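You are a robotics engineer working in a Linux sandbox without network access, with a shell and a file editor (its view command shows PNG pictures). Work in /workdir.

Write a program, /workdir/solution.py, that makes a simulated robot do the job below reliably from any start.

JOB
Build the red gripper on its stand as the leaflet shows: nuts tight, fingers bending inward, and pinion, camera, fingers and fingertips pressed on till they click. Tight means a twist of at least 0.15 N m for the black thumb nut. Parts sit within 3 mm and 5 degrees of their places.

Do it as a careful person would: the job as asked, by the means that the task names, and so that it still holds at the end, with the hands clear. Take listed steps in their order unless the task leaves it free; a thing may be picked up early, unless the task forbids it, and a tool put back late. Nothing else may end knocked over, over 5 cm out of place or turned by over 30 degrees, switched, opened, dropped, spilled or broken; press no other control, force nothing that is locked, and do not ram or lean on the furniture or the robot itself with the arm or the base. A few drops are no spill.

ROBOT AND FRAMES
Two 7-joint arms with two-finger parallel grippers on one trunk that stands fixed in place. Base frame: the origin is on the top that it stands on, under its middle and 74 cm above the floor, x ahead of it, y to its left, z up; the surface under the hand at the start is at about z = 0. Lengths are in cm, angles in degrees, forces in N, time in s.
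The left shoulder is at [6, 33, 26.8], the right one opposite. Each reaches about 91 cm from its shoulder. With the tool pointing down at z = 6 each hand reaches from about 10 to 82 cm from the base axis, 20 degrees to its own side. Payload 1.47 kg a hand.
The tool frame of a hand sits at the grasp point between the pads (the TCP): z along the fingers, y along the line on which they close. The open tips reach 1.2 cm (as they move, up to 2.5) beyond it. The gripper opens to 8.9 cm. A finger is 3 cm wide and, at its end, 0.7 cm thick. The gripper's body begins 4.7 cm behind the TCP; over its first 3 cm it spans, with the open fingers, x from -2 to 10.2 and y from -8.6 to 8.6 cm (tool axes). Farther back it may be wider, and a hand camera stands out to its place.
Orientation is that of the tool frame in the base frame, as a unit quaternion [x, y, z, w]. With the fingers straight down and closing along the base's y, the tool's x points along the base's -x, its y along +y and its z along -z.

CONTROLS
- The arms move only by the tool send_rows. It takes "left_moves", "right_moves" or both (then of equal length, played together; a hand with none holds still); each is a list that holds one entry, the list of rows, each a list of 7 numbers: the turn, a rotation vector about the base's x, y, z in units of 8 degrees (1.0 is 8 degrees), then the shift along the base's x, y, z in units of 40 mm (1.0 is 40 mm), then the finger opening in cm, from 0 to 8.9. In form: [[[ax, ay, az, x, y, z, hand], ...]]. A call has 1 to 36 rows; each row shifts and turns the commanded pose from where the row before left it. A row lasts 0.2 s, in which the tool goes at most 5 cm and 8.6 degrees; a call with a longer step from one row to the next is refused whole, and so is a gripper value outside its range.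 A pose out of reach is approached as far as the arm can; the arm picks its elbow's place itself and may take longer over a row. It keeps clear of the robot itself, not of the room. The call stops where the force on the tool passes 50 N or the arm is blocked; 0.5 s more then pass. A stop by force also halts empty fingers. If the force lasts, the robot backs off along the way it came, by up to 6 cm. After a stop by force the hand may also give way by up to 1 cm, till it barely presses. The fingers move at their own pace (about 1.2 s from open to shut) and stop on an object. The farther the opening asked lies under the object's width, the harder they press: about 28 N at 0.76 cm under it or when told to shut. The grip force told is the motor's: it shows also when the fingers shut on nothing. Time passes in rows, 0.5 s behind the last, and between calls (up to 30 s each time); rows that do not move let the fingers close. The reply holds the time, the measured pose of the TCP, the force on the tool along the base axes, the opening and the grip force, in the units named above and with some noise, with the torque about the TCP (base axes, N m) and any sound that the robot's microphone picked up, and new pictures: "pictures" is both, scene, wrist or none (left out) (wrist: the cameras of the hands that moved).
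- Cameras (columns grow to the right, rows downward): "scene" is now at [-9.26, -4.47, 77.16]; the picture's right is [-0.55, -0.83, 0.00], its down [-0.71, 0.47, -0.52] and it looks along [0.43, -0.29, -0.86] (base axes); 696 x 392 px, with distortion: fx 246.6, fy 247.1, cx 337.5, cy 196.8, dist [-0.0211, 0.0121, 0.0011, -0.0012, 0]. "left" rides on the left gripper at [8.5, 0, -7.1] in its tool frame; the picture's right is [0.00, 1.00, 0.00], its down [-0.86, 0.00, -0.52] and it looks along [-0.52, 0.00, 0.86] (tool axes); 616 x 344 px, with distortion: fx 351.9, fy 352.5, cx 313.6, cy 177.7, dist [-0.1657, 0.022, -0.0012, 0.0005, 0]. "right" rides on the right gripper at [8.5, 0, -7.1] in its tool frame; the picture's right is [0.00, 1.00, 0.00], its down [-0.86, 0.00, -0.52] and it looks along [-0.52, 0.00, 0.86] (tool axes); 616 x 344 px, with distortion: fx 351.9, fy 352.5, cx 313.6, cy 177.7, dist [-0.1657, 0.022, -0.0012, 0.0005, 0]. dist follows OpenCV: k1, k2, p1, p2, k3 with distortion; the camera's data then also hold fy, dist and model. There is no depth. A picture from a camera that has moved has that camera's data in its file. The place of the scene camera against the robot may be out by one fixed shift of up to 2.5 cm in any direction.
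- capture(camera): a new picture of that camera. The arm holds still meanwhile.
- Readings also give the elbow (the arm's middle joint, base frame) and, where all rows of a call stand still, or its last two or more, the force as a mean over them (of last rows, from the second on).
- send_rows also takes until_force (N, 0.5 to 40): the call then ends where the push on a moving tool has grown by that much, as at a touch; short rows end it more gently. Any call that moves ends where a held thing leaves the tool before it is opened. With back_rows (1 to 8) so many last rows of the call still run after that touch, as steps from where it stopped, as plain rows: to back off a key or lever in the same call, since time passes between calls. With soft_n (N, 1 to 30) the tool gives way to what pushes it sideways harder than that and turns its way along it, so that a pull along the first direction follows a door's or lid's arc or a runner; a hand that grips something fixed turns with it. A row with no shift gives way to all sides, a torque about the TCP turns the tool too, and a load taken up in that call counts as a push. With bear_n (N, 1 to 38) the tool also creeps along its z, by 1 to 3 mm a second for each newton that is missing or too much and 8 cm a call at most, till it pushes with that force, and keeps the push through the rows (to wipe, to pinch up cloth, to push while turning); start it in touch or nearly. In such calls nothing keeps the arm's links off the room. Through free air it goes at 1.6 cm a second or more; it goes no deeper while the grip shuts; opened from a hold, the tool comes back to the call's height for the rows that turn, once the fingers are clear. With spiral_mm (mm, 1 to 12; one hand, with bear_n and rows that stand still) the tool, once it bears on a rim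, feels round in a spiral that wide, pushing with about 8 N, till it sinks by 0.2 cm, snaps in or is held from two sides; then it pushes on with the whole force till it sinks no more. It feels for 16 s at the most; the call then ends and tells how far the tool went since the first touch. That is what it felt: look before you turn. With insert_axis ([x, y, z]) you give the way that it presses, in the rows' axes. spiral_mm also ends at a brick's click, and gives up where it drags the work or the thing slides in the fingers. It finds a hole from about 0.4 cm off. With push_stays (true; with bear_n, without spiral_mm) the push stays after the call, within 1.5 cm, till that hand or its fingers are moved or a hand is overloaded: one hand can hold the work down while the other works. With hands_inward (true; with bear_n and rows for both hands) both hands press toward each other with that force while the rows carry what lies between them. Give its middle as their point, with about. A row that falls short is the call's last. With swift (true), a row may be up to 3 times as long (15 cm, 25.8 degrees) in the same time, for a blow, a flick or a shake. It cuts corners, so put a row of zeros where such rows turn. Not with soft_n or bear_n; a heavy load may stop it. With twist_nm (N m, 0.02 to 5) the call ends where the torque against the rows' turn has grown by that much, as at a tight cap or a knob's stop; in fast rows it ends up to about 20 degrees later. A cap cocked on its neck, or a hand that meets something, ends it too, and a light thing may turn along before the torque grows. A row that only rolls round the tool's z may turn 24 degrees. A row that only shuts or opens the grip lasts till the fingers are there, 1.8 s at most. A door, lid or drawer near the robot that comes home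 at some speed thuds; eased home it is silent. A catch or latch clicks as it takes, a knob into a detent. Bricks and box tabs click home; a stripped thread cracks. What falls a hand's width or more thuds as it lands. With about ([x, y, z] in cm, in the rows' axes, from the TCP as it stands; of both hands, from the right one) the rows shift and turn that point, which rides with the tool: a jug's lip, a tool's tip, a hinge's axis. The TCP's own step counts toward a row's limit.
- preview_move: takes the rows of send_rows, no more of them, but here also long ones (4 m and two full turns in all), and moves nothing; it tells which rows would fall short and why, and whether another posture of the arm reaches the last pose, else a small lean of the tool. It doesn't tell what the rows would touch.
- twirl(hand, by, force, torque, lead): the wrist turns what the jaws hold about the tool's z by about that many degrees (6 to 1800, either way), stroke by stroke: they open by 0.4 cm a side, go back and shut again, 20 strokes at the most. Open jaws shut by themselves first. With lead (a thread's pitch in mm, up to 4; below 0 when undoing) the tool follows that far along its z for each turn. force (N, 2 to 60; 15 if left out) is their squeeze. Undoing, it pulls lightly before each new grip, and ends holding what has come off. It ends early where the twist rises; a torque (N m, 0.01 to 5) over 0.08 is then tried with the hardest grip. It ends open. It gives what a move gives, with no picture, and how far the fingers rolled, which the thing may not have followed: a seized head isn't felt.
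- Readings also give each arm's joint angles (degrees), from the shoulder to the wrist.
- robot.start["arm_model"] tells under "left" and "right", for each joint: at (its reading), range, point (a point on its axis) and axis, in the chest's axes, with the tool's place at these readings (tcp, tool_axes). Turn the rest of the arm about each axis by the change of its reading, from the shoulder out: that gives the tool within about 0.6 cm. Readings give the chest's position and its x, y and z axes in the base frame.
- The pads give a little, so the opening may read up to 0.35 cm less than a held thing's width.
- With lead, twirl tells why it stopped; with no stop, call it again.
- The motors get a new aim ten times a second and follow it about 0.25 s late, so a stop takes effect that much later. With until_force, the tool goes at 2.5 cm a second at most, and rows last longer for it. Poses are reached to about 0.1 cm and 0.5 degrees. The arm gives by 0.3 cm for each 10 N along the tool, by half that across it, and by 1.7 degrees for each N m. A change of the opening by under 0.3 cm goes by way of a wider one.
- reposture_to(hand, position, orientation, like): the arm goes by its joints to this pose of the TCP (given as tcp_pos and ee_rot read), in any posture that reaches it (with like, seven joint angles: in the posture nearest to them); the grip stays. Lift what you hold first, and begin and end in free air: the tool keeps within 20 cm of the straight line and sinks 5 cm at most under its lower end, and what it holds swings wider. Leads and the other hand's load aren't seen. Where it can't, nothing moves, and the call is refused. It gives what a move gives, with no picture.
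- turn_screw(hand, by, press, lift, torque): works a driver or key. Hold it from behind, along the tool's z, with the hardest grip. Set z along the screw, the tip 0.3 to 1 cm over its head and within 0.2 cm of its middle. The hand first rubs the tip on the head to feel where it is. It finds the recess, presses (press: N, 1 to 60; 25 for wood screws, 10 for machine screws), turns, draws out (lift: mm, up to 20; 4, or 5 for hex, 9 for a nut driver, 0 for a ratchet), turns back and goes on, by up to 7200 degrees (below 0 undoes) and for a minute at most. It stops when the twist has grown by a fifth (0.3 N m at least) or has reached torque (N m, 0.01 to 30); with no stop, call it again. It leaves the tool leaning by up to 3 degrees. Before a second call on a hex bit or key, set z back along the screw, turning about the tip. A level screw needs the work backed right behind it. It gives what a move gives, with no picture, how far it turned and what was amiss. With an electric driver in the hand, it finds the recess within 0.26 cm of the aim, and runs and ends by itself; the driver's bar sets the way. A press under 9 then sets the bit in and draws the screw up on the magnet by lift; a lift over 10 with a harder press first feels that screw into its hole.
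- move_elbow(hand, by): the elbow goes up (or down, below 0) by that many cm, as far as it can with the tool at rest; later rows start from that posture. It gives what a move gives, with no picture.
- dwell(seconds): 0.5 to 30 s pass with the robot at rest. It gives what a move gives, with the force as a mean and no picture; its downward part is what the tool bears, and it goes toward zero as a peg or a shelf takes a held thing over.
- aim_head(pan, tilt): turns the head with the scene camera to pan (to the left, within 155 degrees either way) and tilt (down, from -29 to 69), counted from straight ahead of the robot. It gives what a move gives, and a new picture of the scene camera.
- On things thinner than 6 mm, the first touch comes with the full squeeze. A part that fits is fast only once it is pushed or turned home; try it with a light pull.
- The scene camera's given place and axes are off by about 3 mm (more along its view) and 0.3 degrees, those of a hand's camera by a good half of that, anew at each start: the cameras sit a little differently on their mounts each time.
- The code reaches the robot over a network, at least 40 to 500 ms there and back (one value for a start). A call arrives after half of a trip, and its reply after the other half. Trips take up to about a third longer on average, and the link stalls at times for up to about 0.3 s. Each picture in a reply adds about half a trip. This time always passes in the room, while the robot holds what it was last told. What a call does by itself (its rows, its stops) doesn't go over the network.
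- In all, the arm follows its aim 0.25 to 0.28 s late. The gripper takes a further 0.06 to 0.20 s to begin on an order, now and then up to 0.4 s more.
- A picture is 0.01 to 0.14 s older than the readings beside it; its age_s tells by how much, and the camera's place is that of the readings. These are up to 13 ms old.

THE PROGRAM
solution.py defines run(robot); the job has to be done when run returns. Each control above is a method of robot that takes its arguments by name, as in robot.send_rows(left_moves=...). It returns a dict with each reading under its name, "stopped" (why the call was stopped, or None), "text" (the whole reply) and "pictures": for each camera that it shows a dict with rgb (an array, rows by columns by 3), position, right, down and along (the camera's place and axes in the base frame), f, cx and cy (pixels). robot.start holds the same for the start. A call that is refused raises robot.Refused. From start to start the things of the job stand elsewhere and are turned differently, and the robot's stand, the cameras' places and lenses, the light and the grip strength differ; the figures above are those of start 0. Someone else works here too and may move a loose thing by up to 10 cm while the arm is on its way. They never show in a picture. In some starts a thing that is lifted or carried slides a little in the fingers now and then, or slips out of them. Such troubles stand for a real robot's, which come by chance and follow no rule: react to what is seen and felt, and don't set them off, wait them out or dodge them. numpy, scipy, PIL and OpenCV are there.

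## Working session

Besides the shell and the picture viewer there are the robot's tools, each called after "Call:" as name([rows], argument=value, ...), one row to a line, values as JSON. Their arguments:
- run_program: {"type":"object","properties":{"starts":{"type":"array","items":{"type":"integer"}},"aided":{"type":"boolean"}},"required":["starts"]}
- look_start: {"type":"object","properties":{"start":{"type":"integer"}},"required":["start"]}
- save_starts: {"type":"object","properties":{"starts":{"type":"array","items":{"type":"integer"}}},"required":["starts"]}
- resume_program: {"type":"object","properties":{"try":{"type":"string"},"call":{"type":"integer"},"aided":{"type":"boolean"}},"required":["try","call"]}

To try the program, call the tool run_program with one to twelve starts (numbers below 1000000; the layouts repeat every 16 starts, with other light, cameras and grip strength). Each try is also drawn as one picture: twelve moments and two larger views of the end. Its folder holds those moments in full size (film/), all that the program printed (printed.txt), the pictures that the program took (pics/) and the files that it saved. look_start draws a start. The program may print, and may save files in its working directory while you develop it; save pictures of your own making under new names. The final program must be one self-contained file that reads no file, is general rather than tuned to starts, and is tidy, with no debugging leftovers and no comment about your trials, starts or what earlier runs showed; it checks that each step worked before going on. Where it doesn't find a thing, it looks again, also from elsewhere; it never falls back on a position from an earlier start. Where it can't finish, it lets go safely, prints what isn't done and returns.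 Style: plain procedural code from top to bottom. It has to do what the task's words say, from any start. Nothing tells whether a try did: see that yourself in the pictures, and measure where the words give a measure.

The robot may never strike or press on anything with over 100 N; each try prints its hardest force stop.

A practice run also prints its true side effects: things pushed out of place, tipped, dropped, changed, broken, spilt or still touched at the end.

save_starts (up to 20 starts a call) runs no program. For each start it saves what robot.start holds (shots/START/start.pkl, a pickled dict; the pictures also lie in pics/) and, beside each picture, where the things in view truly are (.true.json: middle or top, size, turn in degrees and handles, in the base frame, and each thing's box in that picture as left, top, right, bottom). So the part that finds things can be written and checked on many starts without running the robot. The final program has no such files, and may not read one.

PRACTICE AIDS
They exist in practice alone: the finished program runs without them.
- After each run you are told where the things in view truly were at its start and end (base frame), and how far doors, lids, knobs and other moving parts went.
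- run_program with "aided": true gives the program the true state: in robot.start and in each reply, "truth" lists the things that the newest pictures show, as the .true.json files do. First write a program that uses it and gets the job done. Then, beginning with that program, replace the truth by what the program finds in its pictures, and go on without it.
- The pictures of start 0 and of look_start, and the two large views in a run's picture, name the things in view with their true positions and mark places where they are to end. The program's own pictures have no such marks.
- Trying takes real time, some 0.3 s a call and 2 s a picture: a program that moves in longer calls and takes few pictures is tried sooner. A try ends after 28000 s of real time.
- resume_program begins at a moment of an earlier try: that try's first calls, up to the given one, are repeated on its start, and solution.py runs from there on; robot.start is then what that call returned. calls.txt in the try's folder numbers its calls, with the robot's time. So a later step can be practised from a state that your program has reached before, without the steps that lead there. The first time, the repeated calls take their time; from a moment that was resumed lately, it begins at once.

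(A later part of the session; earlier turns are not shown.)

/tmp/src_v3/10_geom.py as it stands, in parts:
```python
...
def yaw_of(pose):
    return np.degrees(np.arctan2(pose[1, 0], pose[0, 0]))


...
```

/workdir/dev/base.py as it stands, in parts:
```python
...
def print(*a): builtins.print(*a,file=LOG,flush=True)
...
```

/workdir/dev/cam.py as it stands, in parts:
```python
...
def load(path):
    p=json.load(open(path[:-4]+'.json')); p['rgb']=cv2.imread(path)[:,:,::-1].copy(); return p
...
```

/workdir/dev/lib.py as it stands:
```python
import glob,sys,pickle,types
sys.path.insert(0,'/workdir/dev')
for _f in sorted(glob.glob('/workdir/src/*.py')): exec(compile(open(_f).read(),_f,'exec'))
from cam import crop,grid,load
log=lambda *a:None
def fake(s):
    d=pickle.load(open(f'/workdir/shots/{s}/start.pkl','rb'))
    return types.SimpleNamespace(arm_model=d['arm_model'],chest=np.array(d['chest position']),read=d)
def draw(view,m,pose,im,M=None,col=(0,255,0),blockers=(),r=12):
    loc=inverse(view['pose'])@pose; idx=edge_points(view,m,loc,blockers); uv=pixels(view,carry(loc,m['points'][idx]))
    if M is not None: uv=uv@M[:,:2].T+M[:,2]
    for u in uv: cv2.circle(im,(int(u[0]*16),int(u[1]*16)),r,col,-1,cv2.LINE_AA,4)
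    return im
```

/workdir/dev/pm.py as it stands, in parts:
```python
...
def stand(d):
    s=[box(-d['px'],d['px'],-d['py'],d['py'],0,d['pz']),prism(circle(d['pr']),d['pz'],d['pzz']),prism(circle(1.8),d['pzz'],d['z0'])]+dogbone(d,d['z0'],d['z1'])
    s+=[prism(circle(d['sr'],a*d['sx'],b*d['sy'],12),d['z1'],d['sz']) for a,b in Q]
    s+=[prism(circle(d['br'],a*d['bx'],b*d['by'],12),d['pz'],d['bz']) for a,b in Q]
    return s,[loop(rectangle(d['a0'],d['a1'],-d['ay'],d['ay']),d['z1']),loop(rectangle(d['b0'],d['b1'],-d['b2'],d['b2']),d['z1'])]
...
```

```bash
cd /workdir && cat src/60_grasp.py src/62_search.py; cat dev/t26.py; cat dev/par.sh; cat dev/build.py; cat dev/devtail.py
```

```text
# ---------------------------------------------------------------- choosing a grip and a stance

# The pinches of each part: the axis along which the fingers close, the width, the patch that they touch (the x and y of
# its middle, half its length, its bottom and top) and a cost. Those that cost 5 or more serve only to move a part about.
PINCHES = {
    "driver": [(0, 1.16, 0, 0, 1.68, 1.85, 3.16, 0), (1, 3.36, 0, 0, 0.58, 1.85, 3.16, 2)],
    "servo": [(1, 2.16, 0, 0, 1.98, 1.85, 3.36, 0), (0, 3.96, 0, 0, 1.08, 1.85, 3.36, 2)],
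    "sleeve": [(1, 1.38, 0, 0, 0, 0.5, 2.19, 0)],
    "deck": [(1, 5.0, 0, 0, 1.5, 0.2, 1.56, 0), (1, 7.8, 6.15, 0, 0.45, 0.15, 0.6, 7), (1, 7.8, -6.15, 0, 0.45, 0.15, 0.6, 7)],
    "pinion": [(1, 2.0, 0, 0, 0, 0.28, 0.86, 0)],
    "slider": [(1, 1.18, 0, 0, 0.59, 1.15, 3.02, 0), (0, 1.18, 0, 0, 0.59, 1.15, 3.02, 3),
               (1, 2.9, 0, -0.65, 0.9, 0.15, 0.86, 5), (1, 1.14, 3.5, -1.53, 1.0, 0.15, 0.86, 6)],
    "cover": [(1, 5.0, 0, 0, 1.5, 0.15, 0.79, 0), (1, 7.8, 6.15, 0, 0.45, 0.15, 0.79, 7), (1, 7.8, -6.15, 0, 0.45, 0.15, 0.79, 7)],
    "nut": [(1, 2.0, 0, 0, 0, 0.8, 1.96, 0)],
    "camera": [(1, 2.14, 0, 0, 0, 0.4, 1.32, 0)],
    "finger": [(1, 2.16, 0, 0, 1.08, 0.45, 1.77, 0), (1, 1.36, 1.11, 0, 0.39, 4.55, 5.7, 5), (0, 0.78, 1.11, 0, 0.68, 4.55, 5.7, 5)],
    "fingertip": [(0, 1.48, 0, 0, 1.03, 0.3, 1.98, 0), (1, 2.06, 0, 0, 0.74, 0.3, 1.98, 0)],
}
# The grips that are tried, first the plain ones and then all: leans, shifts along the pads, lifts, and the slack of the fingers.
TIERS = [((0, 15, -15), (0,), (0,), 1.0), ((0, 15, -15, 30, -30, 45, 58), (0, 0.45, -0.45, 0.9, -0.9), (0, 0.7), 0.6)]


def tilt_of(pose):
    return np.degrees(np.arccos(np.clip(pose[2, 2], -1, 1)))


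def pad_floor(grip, width):
    """The height of the fingertips' lowest corner."""
    return carry(grip, [[-1.55, 0, tip_reach(width)], [1.55, 0, tip_reach(width)]])[:, 2].min()


def grips_on(kind, pose, leans, shifts, lifts):
    """Tool poses that grip the part at this pose; those with the same key hold it alike."""
    own, grips = [obstacle(solid, pose) for solid in SHAPES[kind]["solids"]], []
    spinning = kind in ROUND and abs(pose[2, 2]) > 0.9
    for number, (axis, width, x, y, half, bottom, top, cost) in enumerate(PINCHES[kind]):
        closing = np.cross(pose[:3, 2], [0, 0, 1]) if kind in ROUND and not spinning else pose[:3, axis]
        if abs(closing[2]) > 0.2:
            continue
        patch = carry(pose, [[x + along * axis, y + along * (1 - axis), z]
                             for along in np.linspace(-half, half, 5) for z in np.linspace(bottom, top, 9)])
        floor, tip, found = max(0.15, patch[:, 2].min() * (pose[2, 2] > 0.99)), tip_reach(width), []
        for turn, lean, shift, lift in product((0,) if spinning else (0, 180), leans, shifts, lifts):
            grip = (frame(*patch.mean(0), np.degrees(np.arctan2(-closing[0], closing[1])) + turn) @ DOWN
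                    @ nudge(turn=(0, lean, 0)) @ frame(1.8 * np.sin(np.radians(lean)) + shift, 0, -tip))
            grip = raised(grip, max(floor, patch[:, 2].min() - 1.0) + lift - pad_floor(grip, width))
            inside = carry(inverse(grip), patch)
            bite = np.minimum(1.5 - np.abs(inside[:, 0]), tip - inside[:, 2]).max()
            if bite > 0.25:
                found.append(dict(pose=grip, width=width, point=carry(inverse(pose), patch.mean(0)),
                                  key=(number, 0 if kind in TWO_WAY and tilt_of(pose) < 8 and not x else turn, lean, shift, lift),
                                  cost=cost + abs(lean) / 6 + 1.5 * abs(shift) + lift + 0.5 / bite))
        if found:
            free = gaps(placed_balls(np.array([grip["pose"] for grip in found]), hand_balls(width + 0.4)), own) > 0.05
            grips += [grip for grip, clear in zip(found, free) if clear]
    spins = [frame(*pose[:2, 3], 0, yaw) @ frame(*-pose[:2, 3]) for yaw in range(0, 360, 15 if spinning else 360)]
    return [dict(grip, pose=spin @ grip["pose"]) for grip in grips for spin in spins]


def backed(poses, distance, slant):
    """The tool drawn back from these poses: straight up, or with slant up a little and then along its own axis."""
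    up = min(distance, 0.9) if slant else distance
    return raised(poses, up) @ frame(z=up - distance)


def stances(w, hand, grips, skip=None, rise=7.0, slack=1.0, slant=False):
    """The ways in which this arm can come down to these grips, the easiest first."""
    obstacles, found = surroundings(w, skip), []
    grips = [grip for grip in grips if norm(carry(grip["pose"], [0, 0, -28])[:2] - SHOULDERS[hand]) < 74]
    for width in {grip["width"] for grip in grips}:
        chosen, balls = [grip for grip in grips if grip["width"] == width], hand_balls(width + slack)
        poses = np.array([grip["pose"] for grip in chosen])
        room_behind = lambda poses, distance: room_for_hand(w, hand, backed(poses, distance, slant), balls, obstacles)
        room = room_behind(poses, 0)
        for distance in (0.9, 1.8, 3, 5, rise):
            if distance <= rise and (room > 0.08).any():
                room[room > 0.08] = np.minimum(room[room > 0.08], room_behind(poses[room > 0.08], distance))
        live = np.flatnonzero(room > 0.08)
        if not len(live):
            continue
        rises, lofty = rise + np.array([0, 2, 4, 7, 11]), np.zeros((5, len(poses)))
        lofty[:, live] = np.minimum.accumulate([room_behind(poses[live], distance) > 0.08 for distance in rises])
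        lofty[:, live] *= np.minimum([room_behind(poses[live], distance) for distance in rises], 2.0)
        rises = rises[(lofty - 0.03 * rises[:, None]).argmax(0)]
        tops = np.array([backed(pose, distance, slant) for pose, distance in zip(poses, rises)])
        for style, penalty in STYLES:
            if not len(live):
                break
            low, low_spare = postures(w, hand, poses[live], style)
            high, high_spare = postures(w, hand, tops[live], seed=low)
            spare = np.minimum(low_spare, high_spare)
            clear = np.minimum(room_for_arm(w, hand, low, obstacles), room_for_arm(w, hand, high, obstacles))
            good = (spare > 3) & (clear > 0.8)
            for k, index in zip(np.flatnonzero(good), live[good]):
                cost = (chosen[index]["cost"] + penalty + 1 / (room[index] + 0.1) + 12 / spare[k] + 1 / clear[k]
                        + 2 * (2 - lofty[:, index].max()) + max(0, low[k, 0] - 50) / 8)
                found.append(dict(chosen[index], hand=hand, cost=cost, room=room[index], slack=slack, angles=low[k],
                                  rise=rises[index], slant=slant, top=tops[index], top_angles=high[k]))
            live = live[~good]
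    return sorted(found, key=lambda stance: stance["cost"] + effort(w, stance))


def effort(w, stance):
    """The cost of getting to a stance; high where the arm has failed at a posture like it."""
    hand, angles = stance["hand"], stance["top_angles"]
    misses = [np.abs(angles - failed) for other, failed in w.shunned if other == hand]
    failures = sum((miss[:6].max() < 15) + (miss.max() < 25) for miss in misses)
    return np.abs((angles - joints(w, hand)) * [1, 1, 1, 1, 1, 1, 0.4]).max() / 100 + (hand != w.busy) + 4 * failures


def mounting_costs(w, step, tier):
    """For each hand and way of holding the part, how hard it is to put it in."""
    if tier not in step["costs"]:
        leans, shifts, lifts, slack = TIERS[tier]
        centred = step["kind"] == "nut"
        grips = grips_on(step["kind"], goal_of(step), (0,) if centred else leans[:3], (0,) if centred else shifts, lifts)
        grips, costs = [grip for grip in grips if PINCHES[step["kind"]][grip["key"][0]][-1] < 5], {}
        for hand in OTHER:
            for stance in stances(w, hand, grips, rise=step["depth"] + 3, slack=0.7):
                costs[hand, stance["key"]] = min(stance["cost"], costs.get((hand, stance["key"]), 99))
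        step["costs"][tier] = costs
    return step["costs"][tier]


def symmetries(kind):
    spins = [frame(yaw=yaw) for yaw in range(0, 360, 15 if kind in ROUND else 180 if kind in TWO_WAY else 360)]
    flip = frame(z=SHAPES[kind]["corners"][:, 2].max()) @ DOWN
    return spins + [spin @ flip for spin in spins if kind in REVERSIBLE]


def setting(kind, in_hand, width):
    """The most upright way to put the held part on the bench: the part's resting pose and the tool's, or None."""
    for rest in sorted(RESTS[kind], key=tilt_of):
        grips = rest @ np.array(symmetries(kind)) @ inverse(in_hand)
        grips = grips[(np.abs(grips[:, 2, 1]) < 0.15) & (grips[:, 2, 2] < 0) & (grips[:, 2, 0] > -0.6) & (grips[:, 2, 0] < 0.88)]
        grip = max(grips, key=lambda grip: min(pad_floor(grip, width), 0.1) - abs(grip[2, 1]), default=None)
        if grip is not None and pad_floor(grip, width) > -0.35:
            return rest, raised(grip, max(0, 0.1 - pad_floor(grip, width)))
    return None


def plan_pick(w, step, thing, near=None):
    """The best stance in which to take this part, or None. It is direct if the part can be put in as it is then held;
    otherwise the part has to be set down elsewhere first, and more upright if it has tipped over."""
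    kind, pose, best, tilts = thing["kind"], thing["pose"], None, {}
    for tier, (leans, shifts, lifts, slack) in enumerate(TIERS):
        grips = [grip for grip in grips_on(kind, pose, leans, shifts, lifts) if near is None
                 or norm(grip["pose"][:3, 3] - near["pose"][:3, 3]) < 2 and norm(turn_between(grip["pose"], near["pose"])) < 12]
        costs = mounting_costs(w, step, tier)
        for stance in [stance for hand in ([near["hand"]] if near else OTHER)
                       for stance in stances(w, hand, grips, thing, slack=slack, slant=True)]:
            key = stance["key"]
            if key not in tilts:
                way = setting(kind, inverse(stance["pose"]) @ pose, stance["width"])
                tilts[key] = tilt_of(way[0]) if way else np.inf
            mounting = costs.get((stance["hand"], key), np.inf) if tilt_of(pose) < 8 else np.inf
            moving = min(costs.values(), default=20) + 7 + tilts[key] / 4 + 2 * step["moves"]
            stance.update(direct=mounting < moving, tilt=tilts[key], total=stance["cost"] + effort(w, stance) + min(mounting, moving))
            if stance["total"] < (best["total"] if best else np.inf):
                best = stance
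        if best and best["direct"] and best["total"] < 10:
            break
    return best


def goal_of(step):
    """Where the part belongs; a slider midway between its rail and the pinion."""
    base = step["base"]["pose"]
    aside = carry(inverse(base), step["beside"]["pose"][:3, 3])[1] / 2 if "beside" in step else 0
    return base @ frame(y=aside) @ step["offset"]


def leaflet_steps(stand):
    """The leaflet's steps: each part, what it goes onto and where, and how far it slides on."""
    def step(kind, base, offset, depth, **more):
        slack = 0.8 if kind == "nut" else 0.55 * depth if kind in CLICKING else 0.35
        return dict(kind=kind, base=base, offset=offset, depth=depth, slack=slack, costs={}, slides=0, moves=0, removals=0, **more)

    servo = step("servo", stand, frame(-1, 0, HOUSING_TOP - 1.4), 1.4)
    deck = step("deck", stand, frame(z=DECK_BOTTOM), STUD_TOP - DECK_BOTTOM)
    pinion = step("pinion", servo, frame(1, 0, DECK_FLOOR - HOUSING_TOP + 1.4), 0.8)
    sliders = [step("slider", deck, frame(yaw=yaw) @ frame(-3.5, 0, DECK_FLOOR - DECK_BOTTOM), 1.0, beside=pinion) for yaw in (0, 180)]
    cover = step("cover", stand, frame(z=COVER_BOTTOM), 2.05)
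    fingers = [step("finger", slider, frame(z=COVER_TOP - DECK_FLOOR), 1.22) for slider in sliders]
    return [step("driver", stand, frame(3.6, 0, HOUSING_TOP - 1.4), 1.4), servo,
            *[step("sleeve", stand, frame(x, y, HOUSING_TOP), STUD_TOP - HOUSING_TOP) for x, y in STUDS],
            deck, pinion, *sliders, cover,
            *[step("nut", stand, frame(x, y, COVER_TOP), STUD_TOP - COVER_TOP) for x, y in STUDS],
            step("camera", cover, frame(z=0.79), 0.64), *fingers,
            *[step("fingertip", finger, frame(1.11, 0, 4.37), 1.33) for finger in fingers]]
# ---------------------------------------------------------------- looking again

def candidates(w, kind):
    return sorted([thing for thing in w.things if thing["kind"] == kind and not thing.get("built") and thing["score"] > 0.8],
                  key=lambda thing: 0.004 * norm(thing["pose"][:2, 3] - w.stand["pose"][:2, 3]) - thing["score"])


def peer(w, spot, eyes):
    """A picture of this spot from above and from another side than those of the eyes, or None."""
    walls, poses = [thing["planes"] for thing in w.fixed + [part for thing in w.things if thing.get("built")
                                                            for part in thing["obstacles"]]], []
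    target = np.array([[*spot[:2], max(1.0, spot[2])]])
    for distance, slope, yaw in product((23, 30), (0, 18, 36, 50), range(0, 360, 30)):
        eye = frame(*target[0], yaw) @ DOWN @ nudge(turn=(0, 31 - slope, 0)) @ nudge(-MOUNT[:3, 3]) @ MOUNT @ frame(z=-distance)
        if not hidden(walls, target, eye[:3, 3], 0.3)[0]:
            repeats = sum(norm(eye[:3, 3] - other) < 12 for other in eyes)
            poses.append(dict(pose=eye @ inverse(MOUNT), width=WIDE, cost=distance / 4 + abs(slope - 12) / 12 + 6 * repeats))
    options = [stance for hand in OTHER for stance in stances(w, hand, poses, rise=0, slack=0) if stance["room"] > 1.8]
    for stance in sorted(options, key=lambda stance: stance["cost"] + effort(w, stance))[:3]:
        use_arm(w, stance["hand"])
        if w.grip[stance["hand"]] < WIDE and step_clear(w, stance["hand"], WIDE):
            set_grip(w, stance["hand"], WIDE)
        if travel(w, stance["hand"], stance["pose"], stance["angles"]):
            return look(w, stance["hand"])
    return None


def step_clear(w, hand, opening):
    """Whether the fingers can open this far where the hand is now."""
    return room_for_hand(w, hand, tool(w, hand), hand_balls(opening), surroundings(w))[0] > 0.3


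def suspects(w, kind):
    """The places where a missing part of this kind may be, each with a rank: the lower, the likelier."""
    spots = [(-0.2 * number - 0.5, place) for number, (lost, place) in enumerate(w.hints) if lost == kind]
    spots += [(rank + 0.7, place + frame(yaw=yaw)[:3, 0] * 9) for rank, place in spots for yaw in range(0, 360, 90)]
    spots += [(0.9 - thing["scores"].get(kind, 0) + 0.4 * (thing["sharpness"] > 14), thing["pose"][:3, 3]) for thing in w.things
              if not thing.get("built") and thing["scores"].get(kind, 0) > 0.5]
    size = np.ptp(SHAPES[kind]["corners"], axis=0).max()
    spots += [(0.3 + abs(np.log(norm((lump["high"] - lump["low"])[:2]) / (1.4 * size + 2))) / 2,
               (lump["high"] + lump["low"]) / [2, 2, np.inf]) for lump in w.clutter]
    cells = bench_cells(w)
    unseen = morph(w.ground == 0, cv2.MORPH_OPEN, 3)[tuple(np.int32((cells[:, :2] - GRID[0, 0, :2]) * 2).T)]
    spots += [(0.5, cell) for cell in cells[unseen]]
    return [(rank + norm(place[:2] - w.stand["pose"][:2, 3]) / 70, place) for rank, place in spots if on_bench(w, place)]


def look_for(w, kind):
    """Looks again for a part of this kind, first in the likeliest places and then all over the bench."""
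    looked, eyes = np.full((1, 2), np.inf), []
    w.tipped.add(kind)
    for _ in range(16):
        ranks = [(rank + 0.8 * (norm(looked - place[:2]) < 5).sum(), place) for rank, place in suspects(w, kind)]
        if not ranks:
            break
        place = min(ranks, key=lambda pair: pair[0])[1]
        view = peer(w, place, eyes)
        looked = np.vstack([looked, place[:2]])
        log("  peer", kind, place, view is not None)
        if view:
            eyes.append(view["pose"][:3, 3])
            notice(w, view)
            if candidates(w, kind):
                return True
    for view in sweep(w, 20, bench_cells(w), (0, 90, -90, 160), 4):
        notice(w, view)
        if candidates(w, kind):
            return True
    return False
exec(open('/workdir/dev/sv.py').read())
N=[0]
def put(w,h,pose,a):
    w.read.update({h+'_tcp_pos':pose[:3,3].copy(),h+'_ee_rot':Rotation.from_matrix(pose[:3,:3]).as_quat(),h+'_joint angles':np.array(a),'stopped':None}); w.aim[h]=pose; N[0]+=1
def jump(w,h,pose,a): put(w,h,pose,a); return True
def play(w,h,poses,**k):
    a=joints(w,h)
    for p in poses: a=postures(w,h,p,seed=a)[0][0]
    put(w,h,poses[-1],a); w.read[h+'_gripper_width']=w.grip[h]; return w.read
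for s in map(int,sys.argv[1:]):
    w=pickle.load(open(f'/tmp/det{s}.pkl','rb')); w.busy=None; w.rest={}; t0=time.time(); w.read=dict(w.read); w.offsets={h:[np.zeros(3)] for h in OTHER}; w.aim={h:tool(w,h) for h in OTHER}; w.grip={h:WIDE for h in OTHER}; w.calibrated=set(OTHER); N[0]=0
    use_arm(w,'left'); use_arm(w,'right'); out=f'{s}: {w.rest["left"].round()[[0,1]]} {w.rest["right"].round()[[0,1]]}'
    for step in leaflet_steps(w.stand):
        L=candidates(w,step['kind']); w.shunned=[]; kind=step['kind']
        if not mounting_costs(w,step,0) and not mounting_costs(w,step,1): out+=f" NOMOUNT-{kind}"
        elif L:
            for attempt in range(4):
                p=plan_pick(w,step,L[0]); at=L[0]['pose'][:2,3].round().astype(int)
                if p is None: out+=f" NOPICK-{kind}{at}"; break
                h=p['hand']
                if not hover(w,p): out+=f" NOHOVER-{kind}{at}{h[0]}{p['top_angles'].round()}"; continue
                if p['total']>15 or not p['direct'] or abs(p['angles'][4])>60: out+=f" {'' if p['direct'] else 'RE-'}{kind}{at}[{h[0]} J1={p['angles'][0]:.0f} J5={p['angles'][4]:.0f} {p['key'][2:]} r{p['room']:.1f} {p['total']:.0f}]"
                set_grip(w,h,p['width']); forget(w,L[0]); w.held=dict(kind=kind,hand=h,width=p['width'],opening=p['width'],in_hand=inverse(p['pose'])@L[0]['pose'])
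                if p['direct']:
                    if not bring(w,step): out+=f" NOBRING-{kind}{h[0]}"
                elif not set_down(w,step): out+=f" NOSET-{kind}"
                else: forget(w,w.things[-1])
                w.held=None; break
        else: out+=' MISSING-'+kind
        if L: forget(w,L[0])
        step.update(pose=goal_of(step),built=True); add_thing(w,step)
    print(out,f'{N[0]} moves {time.time()-t0:.0f}s')
#!/bin/bash
export OMP_NUM_THREADS=1
python3 $1 0 1 2 3 4 5 6 7 > /tmp/o1 2>&1 &
python3 $1 8 9 10 11 12 13 14 15 > /tmp/o2 2>&1
wait; cat /tmp/o1 /tmp/o2
# build.py dev [stop_at] [checkpoint file] | final
import sys,glob,re,base64
src=''.join(open(f).read().strip('\n')+'\n\n\n' for f in sorted(glob.glob('/workdir/src/*.py'))).rstrip('\n')+'\n'
if sys.argv[1]=='final':
    src=''.join(l for l in src.splitlines(True) if not re.match(r'\s*(log|checkpoint)\(',l))
else:
    src+=open('/workdir/dev/devtail.py').read()+f"STOP_AT={sys.argv[2] if len(sys.argv)>2 else 99}\nRESUME={base64.b64encode(open(sys.argv[3],'rb').read()) if len(sys.argv)>3 else None}\n"
compile(src,'solution.py','exec'); open('/workdir/solution.py','w').write(src)

import pickle, time, base64, zlib, traceback
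np.set_printoptions(precision=3, suppress=True, linewidth=220)
_LOG = open('log.txt', 'w'); _W = [None]; _N = [0]; _PIC = [0]
def _fmt(a):
    if isinstance(a, (float, np.floating)): return f'{a:.3f}'
    if isinstance(a, (list, tuple)): return '(' + ' '.join(map(_fmt, a)) + ')'
    if isinstance(a, np.ndarray) and a.shape == (7,): return str(a.round().astype(int))
    return str(a).replace('\n', ' | ')
def log(*a): print(f"{_W[0].read['time']:.0f} #{_N[0]}", *map(_fmt, a), file=_LOG, flush=True)
def extra(r): return [l for l in r['text'].split('\n') if not l.startswith(('time','left_','right_','chest','head pan'))], {a: b for a, b in r.items() if not a.startswith(('time','left_','right_','chest','head pan','text','pictures'))}
_order = order; _VIEWS = open('views.pkl', 'wb'); _look = look; _CALLS = open('texts.txt', 'w')
def order(w, name, **k):
    _W[0] = w; _N[0] += 1
    try: r = _order(w, name, **k)
    except w.robot.Refused as e:
        log('REFUSED', name, str(e)[:200]); _N[0] -= 1; raise
    if name != 'capture':
        print(_N[0], name, {a: b for a, b in k.items() if 'moves' not in a and a not in ('position', 'orientation', 'like')}, r['text'].replace('\n', ' | '), file=_CALLS, flush=True)
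    if r.get('stopped') and 'until_force' not in k: log('STOP', name, r['stopped'])
    return r
def look(w, hand):
    v = _look(w, hand)
    pickle.dump(dict(n=_N[0], view={a: (cv2.imencode('.png', b)[1] if a == 'rgb' else b) for a, b in v.items() if a != 'tone'}, held=w.held,
                     things=[(t['kind'], t['pose'], t.get('built')) for t in w.things]), _VIEWS); _VIEWS.flush()
    return v
def checkpoint(w, steps, number):
    robot = w.robot; del w.robot; read = w.read; w.read = {a: b for a, b in read.items() if a != 'pictures'}; over = w.overviews; w.overviews = []
    open(f'cp{number}_{_N[0]}.pkl', 'wb').write(zlib.compress(pickle.dumps((w, steps, _N[0], robot.start['pictures'] if False else None))))
    w.robot, w.read, w.overviews = robot, read, over
    log('=== STEP', number, steps[number]['kind'], 'cpu', time.process_time())
    if number >= STOP_AT: raise SystemExit
_run = run
def run(robot):
    try:
        if RESUME:
            w, steps, _N[0], _ = pickle.loads(zlib.decompress(base64.b64decode(RESUME))); w.robot = robot; w.read.update(robot.start); _W[0] = w
            for s in steps: s['costs'] = {}
            build(w, steps); stand_back(w, steps); report(steps)
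        else: _run(robot)
    except SystemExit: pass
    except Exception: log(traceback.format_exc()); print(traceback.format_exc()[-600:])
    log('END')
```

```bash
cd /workdir && cat src/55_find.py
```

```text
# ---------------------------------------------------------------- telling things from the bench

SCALE = 8

def shadow_of(solid, eye):
    """The outline on the bench that a solid covers as seen from the eye."""
    corners = solid.reshape(-1, 3)
    return eye[:2] + (corners[:, :2] - eye[:2]) * (eye[2] / np.maximum(eye[2] - corners[:, 2:], 0.3))


def paint(mask, low, scale, outlines):
    for outline in outlines:
        cv2.fillConvexPoly(mask, cv2.convexHull(np.int32((outline - low) * scale * 8)), 1, shift=3)
    return mask


def grown(mask, size):
    return cv2.dilate(np.uint8(mask), cv2.getStructuringElement(cv2.MORPH_ELLIPSE, (2 * size + 1, 2 * size + 1))) > 0


def smoothed(values, weight, size):
    """The local weighted mean, which falls back on the overall mean where there is little weight."""
    shrink = lambda a: cv2.GaussianBlur(cv2.resize(a, None, fx=0.25, fy=0.25, interpolation=cv2.INTER_AREA), (0, 0), size / 4)
    weight = np.float32(weight)
    total, mean = values * weight[..., None], np.average(values, axis=(0, 1), weights=weight + 1e-9)
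    wide = (cv2.blur(shrink(total), (25, 25)) + 1e-3 * mean) / (cv2.blur(shrink(weight), (25, 25)) + 1e-3)[..., None]
    return cv2.resize((shrink(total) + 0.03 * wide) / (shrink(weight) + 0.03)[..., None], values.shape[1::-1])


def open_bench(w, view, points):
    """Which of these points on the bench the view shows well enough, with nothing of the robot or the room before them."""
    eye, local = view["pose"][:3, 3], carry(inverse(view["pose"]), points)
    seen = (local[:, 2] > 0.5 * norm(local)) & on_bench(w, points, 1.2)
    for planes, pose in view["blockers"]:
        back = inverse(pose)
        seen[seen] = ~hidden(planes, carry(back, local[seen]), back[:3, 3], 0.22)
    seen[seen] = ~hidden([thing["planes"] for thing in w.fixed if thing["low"][2] < 40], points[seen], eye, 0.35)
    rays = (points - eye) / norm(points - eye)[:, None]
    for ball in view.get("arms", ()):
        seen &= (norm(np.cross(ball[:3] - eye, rays)) > ball[3]) | (rays @ (ball[:3] - eye) < 0)
    return seen


def morph(mask, how, size):
    return cv2.morphologyEx(np.uint8(mask), how, np.ones((size, size), np.uint8)) > 0


def lay_flat(w, view, scale=SCALE, spread=1.25):
    """The view as a map of the bench: each spot's shades against the bench's own, what stands out and what is seen."""
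    eye, (height, width) = view["pose"][:3, 3], view["rgb"].shape[:2]
    radius = max(spread * eye[2], 28)
    rim = on_level(view, [(u * width, v * height) for u in (0, 0.5, 1) for v in (0, 0.5, 1)], 0)[:, :2]
    low, high = np.maximum(rim.min(0), eye[:2] - radius), np.minimum(rim.max(0), eye[:2] + radius)
    x, y = np.meshgrid(*[np.arange(a, max(b, a + 8), 1 / scale) for a, b in zip(low, high)])
    points = np.dstack([x, y, 0 * x])
    spots, coarse = project(view, points), points[::3, ::3]
    seen = open_bench(w, view, coarse.reshape(-1, 3)).reshape(coarse.shape[:2]).repeat(3, 0).repeat(3, 1)[:len(x), :x.shape[1]]
    seen &= in_picture(view, spots, 1) & (norm(points[..., :2] - eye[:2]) < radius)
    built = [thing for thing in w.things if thing.get("built")]
    drift = stand_drift(w, view) if built else np.eye(4)
    covers = [outline for thing in built for outline in outlines_of(thing["kind"], drift @ thing["pose"], eye)]
    seen &= ~grown(paint(np.zeros(seen.shape, np.uint8), low, scale, covers), int(0.25 * scale))

    view["light"] = shades(view["rgb"], 0.45)[..., 0].copy()
    shade = sample(shades(view["rgb"], 0.8), spots)
    plain = seen & (np.abs(shade - w.bench_shade[view.get("hand")]) < [0.55, 0.09, 0.045]).all(-1)
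    for size, limits in ((4, [0.25, 0.09, 0.045]), (1.5, [0.16, 0.07, 0.04]), (1, 9)):
        ground = smoothed(shade, ~grown(~plain, 1), size * scale)
        plain = seen & (np.abs(shade - ground) < limits).all(-1)
    shade -= ground
    light, blue, green = sample(view["light"], spots) - ground[..., 0], shade[..., 1], shade[..., 2]
    hue = np.hypot(blue / np.where(blue > 0, 0.2, 0.115), green / 0.1)
    hue *= hue > 0.3 * cv2.dilate(hue, np.ones((5, 5), np.uint8))
    odd = seen & (np.hypot(light / np.where(light > 0, 0.22, 0.5), hue) > 1)

    across = carry(inverse(w.bench), points)[..., 1]
    pale = odd & (blue < -0.65) & (green > 0.1) & (light > -0.2)
    band = np.abs(across - w.stripe) < 2
    stripe = np.median(shade[band & pale], axis=0) if (band & pale).sum() > 12 * scale ** 2 else np.array([0.1, -1.1, 0.3])
    share = np.clip(shade @ stripe / (stripe @ stripe), 0, 1.12)
    painted = band & odd & (np.abs(shade - share[..., None] * stripe) < [0.27, 0.12, 0.08]).all(-1)
    painted &= grown(painted & (share > 0.6), 2)
    odd &= ~painted
    odd &= ~morph(grown(painted, 1), cv2.MORPH_OPEN, 7) | morph(odd, cv2.MORPH_OPEN, 3)
    odd = morph(morph(odd, cv2.MORPH_CLOSE, 3), cv2.MORPH_OPEN, 3)

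    grey = (blue > -0.5) & (blue < 0.2) & (np.abs(green + 0.03) < 0.18)
    tints = {"red": (blue < -0.55) & (green < 0.2 * blue), "green": (green > 0.14) & (blue > -1.5 * green),
             "yellow": (blue < -0.55) & (green > -0.08 * blue) & (green < -0.6 * blue),
             "purple": (green < -0.15) & (blue > -0.1), "grey": grey, "dark": grey & (light < -0.2)}
    return dict(view=view, low=low, scale=scale, points=points, seen=seen, bare=seen & ~odd & ~painted, odd=odd,
                painted=painted & ~odd, tints=tints, pale=across[pale],
                blockers=[(SHAPES[thing["kind"]]["planes"], drift @ thing["pose"]) for thing in built])


def stand_drift(w, view):
    """The small shift between the stand's known place and where this view shows it."""
    if clear_sight(w, view, carry(w.stand["pose"], STAND["solids"][0][1])).sum() < 2:
        return np.eye(4)
    pose, support = fit_standing([view], STAND, w.stand["pose"], built_blockers(w, w.stand), (0.2, 0.2, 0.2), (4, 2, 1.5))
    return pose @ inverse(w.stand["pose"]) if support > 0.4 else np.eye(4)


def on_map(flat, layer, points):
    spots = (points[..., :2] - flat["low"]) * flat["scale"]
    inside = ((spots >= 0) & (spots < flat["seen"].shape[::-1])).all(-1)
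    return inside & (sample(np.uint8(layer) * 255, spots) > 127)


def learn_bench(w, views):
    """The bench's colour in each hand's camera, and where its painted line runs, so that neither is taken for a thing."""
    for hand in OTHER:
        pictures = [view["rgb"] for view in views if view["hand"] == hand] + [w.robot.start["pictures"][hand]["rgb"]]
        shade = np.vstack([shades(rgb, 1.5)[::4, ::4].reshape(-1, 3) for rgb in pictures])
        w.bench_shade[hand] = np.median(shade[shade[:, 1] >= np.percentile(shade[:, 1], 75)], axis=0)
    across = np.concatenate([lay_flat(w, view, 3)["pale"] for view in views])
    counts, edges = np.histogram(across, np.arange(w.bounds[0, 1], w.bounds[1, 1], 0.25))
    w.stripe = edges[np.convolve(counts, np.ones(7), "same").argmax()] + 0.125


def covered_map(w, layers):
    """A map in the bench's frame: 1 where something covers the bench, -1 where a picture shows it bare, else 0."""
    x, y = np.meshgrid(np.arange(-170, 170, 0.5), np.arange(w.bounds[0, 1], w.bounds[1, 1] + 12, 0.5))
    points, covered = carry(w.bench, np.dstack([x, y, 0 * x])), np.zeros(x.shape, np.float32)
    for flats in layers:
        covered[np.any([on_map(flat, flat["odd"], points) for flat in flats], axis=0)] = 1
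        covered[np.any([on_map(flat, flat["bare"] | flat["painted"], points) for flat in flats], axis=0)] = -1
    return points, covered


def covered_rectangles(w, points, covered, length, depth, yaws, count):
    """The poses of the rectangles of this size that fit the covered patches best, with the share that is covered."""
    grid = np.dstack([*np.mgrid[-26:26.1:0.5, -26:26.1:0.5][::-1], np.zeros((105, 105))])
    scores = []
    for yaw in yaws:
        outside = (np.abs(carry(frame(yaw=-yaw), grid)[..., :2]) - [length / 2, depth / 2]).max(-1)
        total = lambda layer, mask: cv2.filter2D(np.float32(layer), -1, np.float32(mask), borderType=cv2.BORDER_CONSTANT)
        scores.append((total(np.minimum(covered, 3 * covered), outside < 0)
                       + total(covered < 0, (outside > 0) & (outside < 2))) / (outside < 0).sum())
    score, turn = np.max(scores, axis=0), np.argmax(scores, axis=0)
    for _ in range(count):
        best = np.unravel_index(score.argmax(), score.shape)
        yield frame(*points[best], yaw_of(w.bench) + yaws[turn[best]]), score[best]
        score[norm(points - points[best]) < 0.8 * length] = -9


def find_leaflets(w, views):
    flats = [lay_flat(w, view, 4, 1.6) for view in views]
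    points, covered = covered_map(w, [[lay_flat(w, view, 2, 2.2) for view in w.overviews], flats])
    for pose, share in covered_rectangles(w, points, covered, 42.6, 18.6, np.arange(-30, 31, 1.5), 3):
        if share > 0.5:
            pose = fit_standing(views, LEAFLET, pose @ frame(y=-9.3), spread=(1, 1, 2), reaches=(9, 6, 4))[0]
            w.fixed.append(obstacle(LEAFLET["solids"][0], pose))


def find_stand(w, views):
    """The pose of the gripper's stand, or None."""
    points, covered = covered_map(w, [[lay_flat(w, view, 4, 1.4) for view in views]])
    best, most = None, 0.55
    for pose, share in covered_rectangles(w, points, covered, 17.2, 11.3, np.arange(-90, 90, 3.0), 4):
        corners = carry(pose, STAND["solids"][0][1])
        nearest = sorted(views, key=lambda view: (-clear_sight(w, view, corners).sum(), norm(view["pose"][:3, 3] - pose[:3, 3])))
        for view, turn in [(view, turn) for view in nearest[:2] for turn in (0, 180)]:
            found, support = fit_standing([view], STAND, pose @ frame(yaw=turn), reaches=(8, 6, 4, 3, 2, 1.5))
            if share > 0.3 and support > most:
                best, most = found, support
    return best


def resting_poses(kind):
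    """The ways in which a part can lie on the bench, upright first."""
    corners, poses = SHAPES[kind]["corners"], [np.eye(4)]
    middle = corners.mean(0) * [1, 1, 0] + [0, 0, SHAPES[kind]["points"][:, 2].mean()]
    for plane in faces(corners):
        down, base = plane[:3], corners[np.abs(corners @ plane[:3] + plane[3]) < 0.02]
        pose = np.eye(4)
        pose[:3, :3] = Rotation.align_vectors([[0, 0, -1]], [down])[0].as_matrix()
        pose[2, 3] = -plane[3]
        outline = cv2.convexHull(np.float32(carry(pose, base)[:, :2]))
        steady = cv2.pointPolygonTest(outline, tuple(map(float, carry(pose, middle)[:2])), True) > (-0.1 if kind in ROUND else 0.1)
        alike = [-known[2, :3] for known in poses]
        if kind in TWO_WAY:
            alike += [known * [-1, -1, 1] for known in alike]
        if kind in REVERSIBLE:
            alike += [-known for known in alike]
        if steady and all(abs(down[2] - known[2]) > 0.08 if kind in ROUND else down @ known < 0.97 for known in alike):
            poses.append(pose)
    return poses


RESTS = {kind: resting_poses(kind) for kind in TINTS}


def outlines_of(kind, pose, eye):
    return [shadow_of(carry(pose, solid), eye) for solid in SHAPES[kind]["solids"]]


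def middle_of(kind, pose):
    corners = SHAPES[kind]["corners"]
    return carry(pose, (corners.min(0) + corners.max(0)) / 2)


def sure_outlines(kind, pose, eye):
    """The outlines that are sure to stand out; a sleeve's sides mirror the bench."""
    if kind == "sleeve" and abs(pose[2, 2]) > 0.99:
        return [shadow_of(max(carry(pose, SHAPES[kind]["solids"][0]), key=lambda end: end[0, 2]), eye)]
    return outlines_of(kind, pose, eye)


def likeness(patch, kind, pose):
    """How well the part's outline at this pose agrees with the patch of the map."""
    sure, whole = (paint(np.zeros(patch["blob"].shape, np.uint8), patch["low"], SCALE, outlines(kind, pose, patch["eye"])) > 0
                   for outlines in (sure_outlines, outlines_of))
    shown = sure & ~patch["unseen"]
    if shown.sum() < max(0.4 * sure.sum(), 10):
        return 0.0
    spill = (patch["blob"] & grown(whole, 7) & ~grown(whole, 2)).sum()
    return patch[kind][shown].sum() / (shown.sum() + 1.5 * spill) * (shown.sum() / sure.sum()) ** 0.5


def placings(patch, kind, rest):
    """The few poses of a part, resting in this way, that cover the patch best."""
    upright = rest[2, 2] > 0.99
    yaws = [0] if kind in ROUND and abs(rest[2, 2]) > 0.99 else range(0, 180 if upright and kind in TWO_WAY else 360, 10)
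    spot, found = np.argwhere(patch["blob"]).mean(0)[::-1] / SCALE + patch["low"], []
    for yaw in yaws:
        pose = frame(yaw=yaw) @ rest
        middle = middle_of(kind, pose)
        shrink = 1 - middle[2] / patch["eye"][2]
        pose = frame(*(patch["eye"][:2] + (spot - patch["eye"][:2]) * shrink - middle[:2])) @ pose
        outlines = sure_outlines(kind, pose, patch["eye"])
        shrink = 1 - (2 * middle[2] if kind == "sleeve" else middle[2]) / patch["eye"][2]
        low, high = np.vstack(outlines).min(0) - 0.8, np.vstack(outlines).max(0) + 0.8
        size = np.int32((high - low) * SCALE)[::-1]
        if (size > patch["blob"].shape).any():
            return []
        mask = paint(np.zeros(size, np.uint8), low, SCALE, outlines)
        score = (cv2.matchTemplate(patch[kind], np.float32(mask), cv2.TM_CCORR)
                 - 0.5 * cv2.matchTemplate(np.float32(patch["blob"]), np.float32(grown(mask, 5) & ~grown(mask, 1)), cv2.TM_CCORR)) / mask.sum()
        best, at = cv2.minMaxLoc(score)[1::2]
        found.append((best, frame(*((patch["low"] + np.array(at) / SCALE - low) * shrink)) @ pose))
    peaks = []
    for (before, _), (score, pose), (after, _) in zip(found[-1:] + found, found, found[1:] + found[:1]):
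        if score >= max(before, after):
            middle = middle_of(kind, pose)[:2]
            peaks.append((score, frame(*middle, 0, 5 * (after - before) / (2 * score - before - after + 1e-6)) @ frame(*-middle) @ pose))
    peaks.sort(key=lambda pair: -pair[0])
    return [pose for score, pose in peaks[:4] if score > max(0.3, peaks[0][0] - 0.15)]


def markings(flat, kind, pose):
    """Above 0 where the picture shows the marks that set this part apart from others of its size, below 0 where not."""
    view, eye = flat["view"], flat["view"]["pose"][:3, 3]
    light = lambda points: sample(view["light"], project(view, carry(pose, points)))
    tinted = lambda tint, points: on_map(flat, flat["tints"][tint], shadow_of(carry(pose, points), eye)).mean()
    if pose[2, 2] < 0.99:
        return 0.0
    steps = [(np.median(light(first)) - np.median(light(second)), low, high) for first, second, low, high in CONTRASTS.get(kind, ())]
    if kind == "sleeve" and tinted("grey", ring(0.5, 2.19)) < 0.5:
        return -0.6
    if steps:
        return 0.2 * (kind == "camera") - sum(min(0.6, 4 * max(0, low - step, step - high)) for step, low, high in steps)
    if kind == "pinion":
        teeth = np.abs(np.fft.rfft(light(loop(circle(0.96, corners=96), 0.86))))[16:25].max() / 48
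        return min(0.25, 3 * teeth - 0.1)
    if kind == "driver":
        fins = np.abs(np.fft.rfft(light(np.linspace([0, -1.6, 3.16], [0, 1.6, 3.16], 48))))[7:10].max() / 24
        sides = max(tinted("green", np.linspace([x, -1.4, 1.2], [x, 1.4, 1.2], 9)) for x in (-0.58, 0.58))
        return min(0.25, 3 * fins + 0.7 * sides - 0.2) - tinted("green", np.linspace([0, -1.4, 3.16], [0, 1.4, 3.16], 9))
    if kind == "servo":
        return -0.3 * (tinted("dark", loop(rectangle(-1.5, 0, -0.7, 0.7), 3.36)) < 1)
    return 0.0


def name_blob(flat, blob, kinds, tipped):
    """The part that explains this blob best, or None."""
    rows, columns = np.nonzero(blob)
    area, margin = len(rows) / SCALE ** 2, int((2.5 + 0.35 * np.sqrt(len(rows)) / SCALE) * SCALE)
    corner = np.array([columns.min(), rows.min()]) - margin
    cut = lambda layer: np.pad(layer, margin)[rows.min():rows.max() + 2 * margin, columns.min():columns.max() + 2 * margin]
    patch = dict(blob=cut(blob), unseen=~cut(flat["bare"] | flat["odd"]), low=flat["low"] + corner / SCALE, eye=flat["view"]["pose"][:3, 3])
    sharpness = flat["view"]["focal"][0] / norm(flat["points"][blob].mean(0) - patch["eye"])
    best, scores = None, {}
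    for kind in kinds:
        tinted = np.any([flat["tints"][tint] for tint in TINTS[kind]], axis=0)
        size = np.sort(np.ptp(SHAPES[kind]["corners"], axis=0))
        if tinted[blob].mean() < 0.25 or not 0.2 * size[0] * size[1] < area < 7 * size[1] * size[2] + 6:
            continue
        patch[kind] = np.float32(cut(np.where(flat["odd"], np.where(blob & tinted, 1, 0.1), 0)
                                     + flat["bare"] * (-0.3 if kind in ("sleeve", "driver") else -1)))
        for rest in RESTS[kind] if kind in tipped else RESTS[kind][:1]:
            for pose in placings(patch, kind, rest):
                if likeness(patch, kind, pose) < 0.3:
                    continue
                pose, support = fit_standing([flat["view"]], SHAPES[kind], pose, flat["blockers"], reaches=np.maximum([0.3 * sharpness, 0.15 * sharpness, 0, 0], [3, 2, 1.5, 1.5]))
                agreement = likeness(patch, kind, pose)
                marks = markings(flat, kind, pose)
                score = 0.5 * agreement + support + marks - 0.08 * (rest[2, 2] < 0.99)
                scores[kind] = max(score, scores.get(kind, 0))
                if best is None or score > best["score"]:
                    best = dict(kind=kind, pose=pose, scores=scores, score=score, agreement=agreement, support=support, sharpness=sharpness, marks=marks)
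    return best


def cover_of(flat, kind, pose):
    """The spots of the map that a part at this pose covers."""
    outlines = outlines_of(kind, pose, flat["view"]["pose"][:3, 3])
    return paint(np.zeros(flat["odd"].shape, np.uint8), flat["low"], flat["scale"], outlines) > 0


def parts_in(flat, tipped=()):
    """The parts that this map shows."""
    found, left = [], flat["odd"].copy()
    for _ in range(3):
        count, labels = cv2.connectedComponents(np.uint8(grown(left, 2) | flat["painted"] & grown(left, 7)))
        for label in range(1, count):
            blob = (labels == label) & left
            part = name_blob(flat, blob, TINTS, tipped) if blob.sum() > 0.7 * SCALE ** 2 else None
            if part and part["score"] > 0.85 and part["support"] > 0.4:
                left &= ~grown(cover_of(flat, part["kind"], part["pose"]), 4)
                found.append(part)
            else:
                left &= ~blob
        left = morph(left, cv2.MORPH_OPEN, 5)
    return found


# ---------------------------------------------------------------- keeping track of what is where

GRID = np.dstack([*np.mgrid[-80:110:0.5, -120:120:0.5], np.zeros((380, 480))])


def add_thing(w, thing):
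    thing["obstacles"] = [obstacle(solid, thing["pose"]) for solid in SHAPES[thing["kind"]]["solids"]]
    w.things = [other for other in w.things if other is not thing] + [thing]
    return thing


def forget(w, thing):
    w.things = [other for other in w.things if other is not thing]


def note_clutter(w, flat):
    """Marks on the ground map where the bench is bare (-1) and where something unnamed stands (1)."""
    named = np.any([cover_of(flat, thing["kind"], thing["pose"]) for thing in w.things], axis=0)
    strange = morph(flat["odd"] & ~grown(named, 5), cv2.MORPH_OPEN, 5)
    count, labels = cv2.connectedComponents(np.uint8(on_map(flat, strange, GRID)))
    for label in range(1, count):
        blob = labels == label
        w.ground[blob & (w.ground == 0) if (w.ground[blob] > 0).any() else blob] = 1
    w.ground[on_map(flat, (flat["bare"] | flat["painted"]) & ~grown(strange, 1) | named, GRID)] = -1
    count, labels, stats = cv2.connectedComponentsWithStats(np.uint8(w.ground > 0))[:3]
    w.clutter = []
    for label in np.flatnonzero(stats[1:, cv2.CC_STAT_AREA] > 2) + 1:
        middle, size, yaw = cv2.minAreaRect(np.float32(GRID[labels == label][:, :2]))
        length, width = np.array(size) / 2 + 0.4
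        w.clutter.append(obstacle(box(-length, length, -width, width, 0, min(10, 2.4 * min(length, width))), frame(*middle, 0, yaw)))


def follow(w, flat, thing):
    """The known part as this view shows it, fitted from its known pose."""
    view, kind = flat["view"], thing["kind"]
    sharpness = view["focal"][0] / norm(thing["pose"][:3, 3] - view["pose"][:3, 3])
    blockers = flat["blockers"] + [(SHAPES[other["kind"]]["planes"], other["pose"]) for other in w.things if other is not thing
                                   and not other.get("built") and norm(other["pose"][:3, 3] - thing["pose"][:3, 3]) < 10]
    pose, support = max((fit_standing([view], SHAPES[kind], thing["pose"], blockers, (1, 1, 10), (reach * sharpness, 4, 3, 2, 1.5))
                         for reach in (0.25, 0.5)), key=lambda pair: pair[1])
    marks = markings(flat, kind, pose) * (0.3 if kind == "sleeve" else 1)
    return dict(kind=kind, pose=pose, support=support, marks=marks, agreement=0.7, score=0.35 + support + marks,
                scores={kind: 0.35 + support + marks}, sharpness=sharpness)


def notice(w, view):
    """Brings the list of loose things up to date with this view; returns the parts that it shows."""
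    flat, found = lay_flat(w, view), []
    for thing in [thing for thing in w.things if not thing.get("built")]:
        cover, corners = cover_of(flat, thing["kind"], thing["pose"]), carry(thing["pose"], SHAPES[thing["kind"]]["corners"])
        if not cover.any() or clear_sight(w, view, corners).mean() < 0.6:
            continue
        if flat["odd"][cover].mean() < 0.15 and (flat["bare"] | flat["painted"])[cover].mean() > 0.6:
            forget(w, thing)
            w.hints.append((thing["kind"], thing["pose"][:3, 3]))
        elif norm(thing["pose"][:3, 3] - view["pose"][:3, 3]) < 25:
            found.append(follow(w, flat, thing))
    found = [part for part in found if part["score"] > 0.8] + parts_in(flat, w.tipped)
    for part in found:
        part["merit"] = part["score"] + 0.025 * min(part["sharpness"], 20)
        inside = carry(part["pose"], SHAPES[part["kind"]]["points"]) * [1, 1, 0.3] + [0, 0, 0.2]
        rivals = [thing for thing in w.things if not thing.get("built")
                  and (norm((middle_of(thing["kind"], thing["pose"]) - middle_of(part["kind"], part["pose"]))[:2]) < 1.4
                       or (depth_in([solid["planes"] for solid in thing["obstacles"]], inside) < 0).mean() > 0.2)]
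        stale = lambda thing: part["sharpness"] > 14 and thing["kind"] == part["kind"] and all(thing is not new for new in found)
        if all(stale(thing) or part["merit"] > thing["merit"] for thing in rivals):
            for thing in rivals:
                forget(w, thing)
            add_thing(w, part)
    note_clutter(w, flat)
    return [part for part in found if any(part is thing for thing in w.things)]
```

```bash
cd /workdir && cat dev/sv.py; cat dev/lg.sh; cat dev/layouts.txt | cut -c1-900 | sed -n '12p;16p'; ls /tmp/det*.pkl | wc -l; ls shots | head -30
```

```text
exec(open('/workdir/dev/lib.py').read())
def survey_data(s):
    p=[x for x in glob.glob(f'/workdir/runs/0[01][09]_start{s}') if x.split('/')[-1][:3] in('009','010')][0]
    d=pickle.load(open(p+'/views.pkl','rb'))
    for v in d['views']+d['overviews']: v['tone']=cv2.GaussianBlur(np.sqrt(v['rgb'].astype(np.float32)+10),(0,0),0.6)
    w=fake(s); w.bench,w.bounds,w.overviews=d['bench'],d['bounds'],d['overviews']; w.things=[]; w.held=None
    w.fixed=[obstacle(x) for x in trunk_solids()]+[obstacle(box(-300,300,w.bounds[1,1]-2,400,-10,300),w.bench)]
    return w,d['views']
import json,time
np.set_printoptions(precision=2,suppress=True,linewidth=200)
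def prepared(s):
    w,vs=survey_data(s); w.stripe=999; w.robot=types.SimpleNamespace(start=w.read)
    for v in w.overviews: v['arms']=np.vstack([np.vstack([arm_balls(w,h,joints(w,h))[1][0],[[*carry(tool(w,h),[2,0,-7]),11],[*SHOULDERS[h],27,9]]]) for h in OTHER])
    sh=shades(w.overviews[-1]['rgb'],1.5).reshape(-1,3); w.bench_shade={None:np.median(sh[sh[:,1]>np.percentile(sh[:,1],85)],0)}
    learn_bench(w,vs); n=len(w.fixed); w.dbg=[]; find_leaflets(w,vs); w.stand=find_stand(w,vs); print(s,len(w.fixed)-n,w.stand[:2,3],round(yaw_of(w.stand),1),w.dbg)
    w.stand=add_thing(w,dict(kind='stand',pose=w.stand,built=True)); w.hints=[]; w.tipped=set(); w.shunned=[]
    return w,vs
NAMES={'servo motor':'servo','motor driver':'driver','spacer sleeve':'sleeve','guide deck':'deck','slotted cover':'cover','toothed slider':'slider','black thumb nut':'nut','brass pinion':'pinion','gripper finger':'finger','rubber fingertip':'fingertip'}
def truth(s):
    out={}
    for f in glob.glob(f'/workdir/shots/{s}/pics/*.true.json'):
        for t in json.load(open(f))['things']:
            if t['name'] in NAMES: out[tuple(t['centre'])]=(NAMES[t['name']],np.array(t['centre']),t['yaw'])
    return list(out.values())
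#!/bin/bash
# lg.sh run from to [max]
awk "/STEP $2 /{p=1} /STEP $3 /{p=0} p" /workdir/runs/$1/log.txt | grep -v "  stand \|settled\|  off \|  load \|  grip \|STOP send_rows stopped in row 2" | sed -E 's/\((left|right) joints allow[^]]*\]//; s/stopped in row 2.*//; s/\{.stopped.*//; s/the (left|right) tool went since the first touch/went/' | cut -c1-170 | head -${4:-60}
11 [34.25, 38.51, 36.18] [0.0, 1.0, 0.0, 0.0] [38.91, 4.53, 33.36] [0.001, 1.0, 0.0, 0.0] [22.1, 66.2] [0.0, -0.0, 26.81] [1.0, -0.0004, 0.0] (392, 696, 3) (344, 616, 3) 351.9 351.9
15 [37.35, 52.08, 35.94] [0.0, 1.0, 0.0, 0.0] [45.54, 8.28, 29.97] [0.0, 1.0, 0.0, 0.0] [0.6, 68.8] [0.0, -0.01, 26.81] [1.0, 0.0, 0.0] (392, 696, 3) (344, 616, 3) 351.9 351.9
16
0
1
10
11
12
13
14
15
2
3
4
5
6
7
8
9
```

```bash
cd /workdir && cat > dev/t31.py <<'EOF'
exec(open('/workdir/dev/sv.py').read())
for s in map(int,sys.argv[1:]):
    w=pickle.load(open(f'/tmp/det{s}.pkl','rb'))
    print(s,'stand',w.stand['pose'][:2,3],yaw_of(w.stand['pose']), 'bench', yaw_of(w.bench), w.bounds)
    S=8; img=np.full((130*S,150*S,3),255,np.uint8)
    P=lambda p:(np.c_[(75-p[:,1])*S,(90-p[:,0])*S]).astype(np.int32)
    def poly(ob,col):
        from scipy.spatial import HalfspaceIntersection
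        pl=ob['planes']; c=(ob['low']+ob['high'])/2
        try: pts=HalfspaceIntersection(pl,c).intersections
        except Exception: return
        cv2.polylines(img,[cv2.convexHull(P(pts))],True,col,1)
    for o in w.fixed: poly(o,(0,0,0))
    for o in w.clutter: poly(o,(0,0,255))
    for t in w.things:
        for o in t['obstacles']: poly(o,(255,0,0))
        cv2.putText(img,t['kind'][:6],tuple(P(t['pose'][None,:3,3])[0]+[8,0]),0,0.4,(0,120,0),1)
    cv2.imwrite(f'/workdir/v/m{s}.png',img)
EOF
python3 dev/t31.py 11 15
```

```text
11 stand [24.14 17.12] -89.89768192041068 bench -90.0 [[-140.06  -10.43]
 [  43.43   70.25]]
15 stand [29.6 16. ] -134.95553587188488 bench -135.0 [[-178.29  -24.49]
 [  26.92   55.58]]
```

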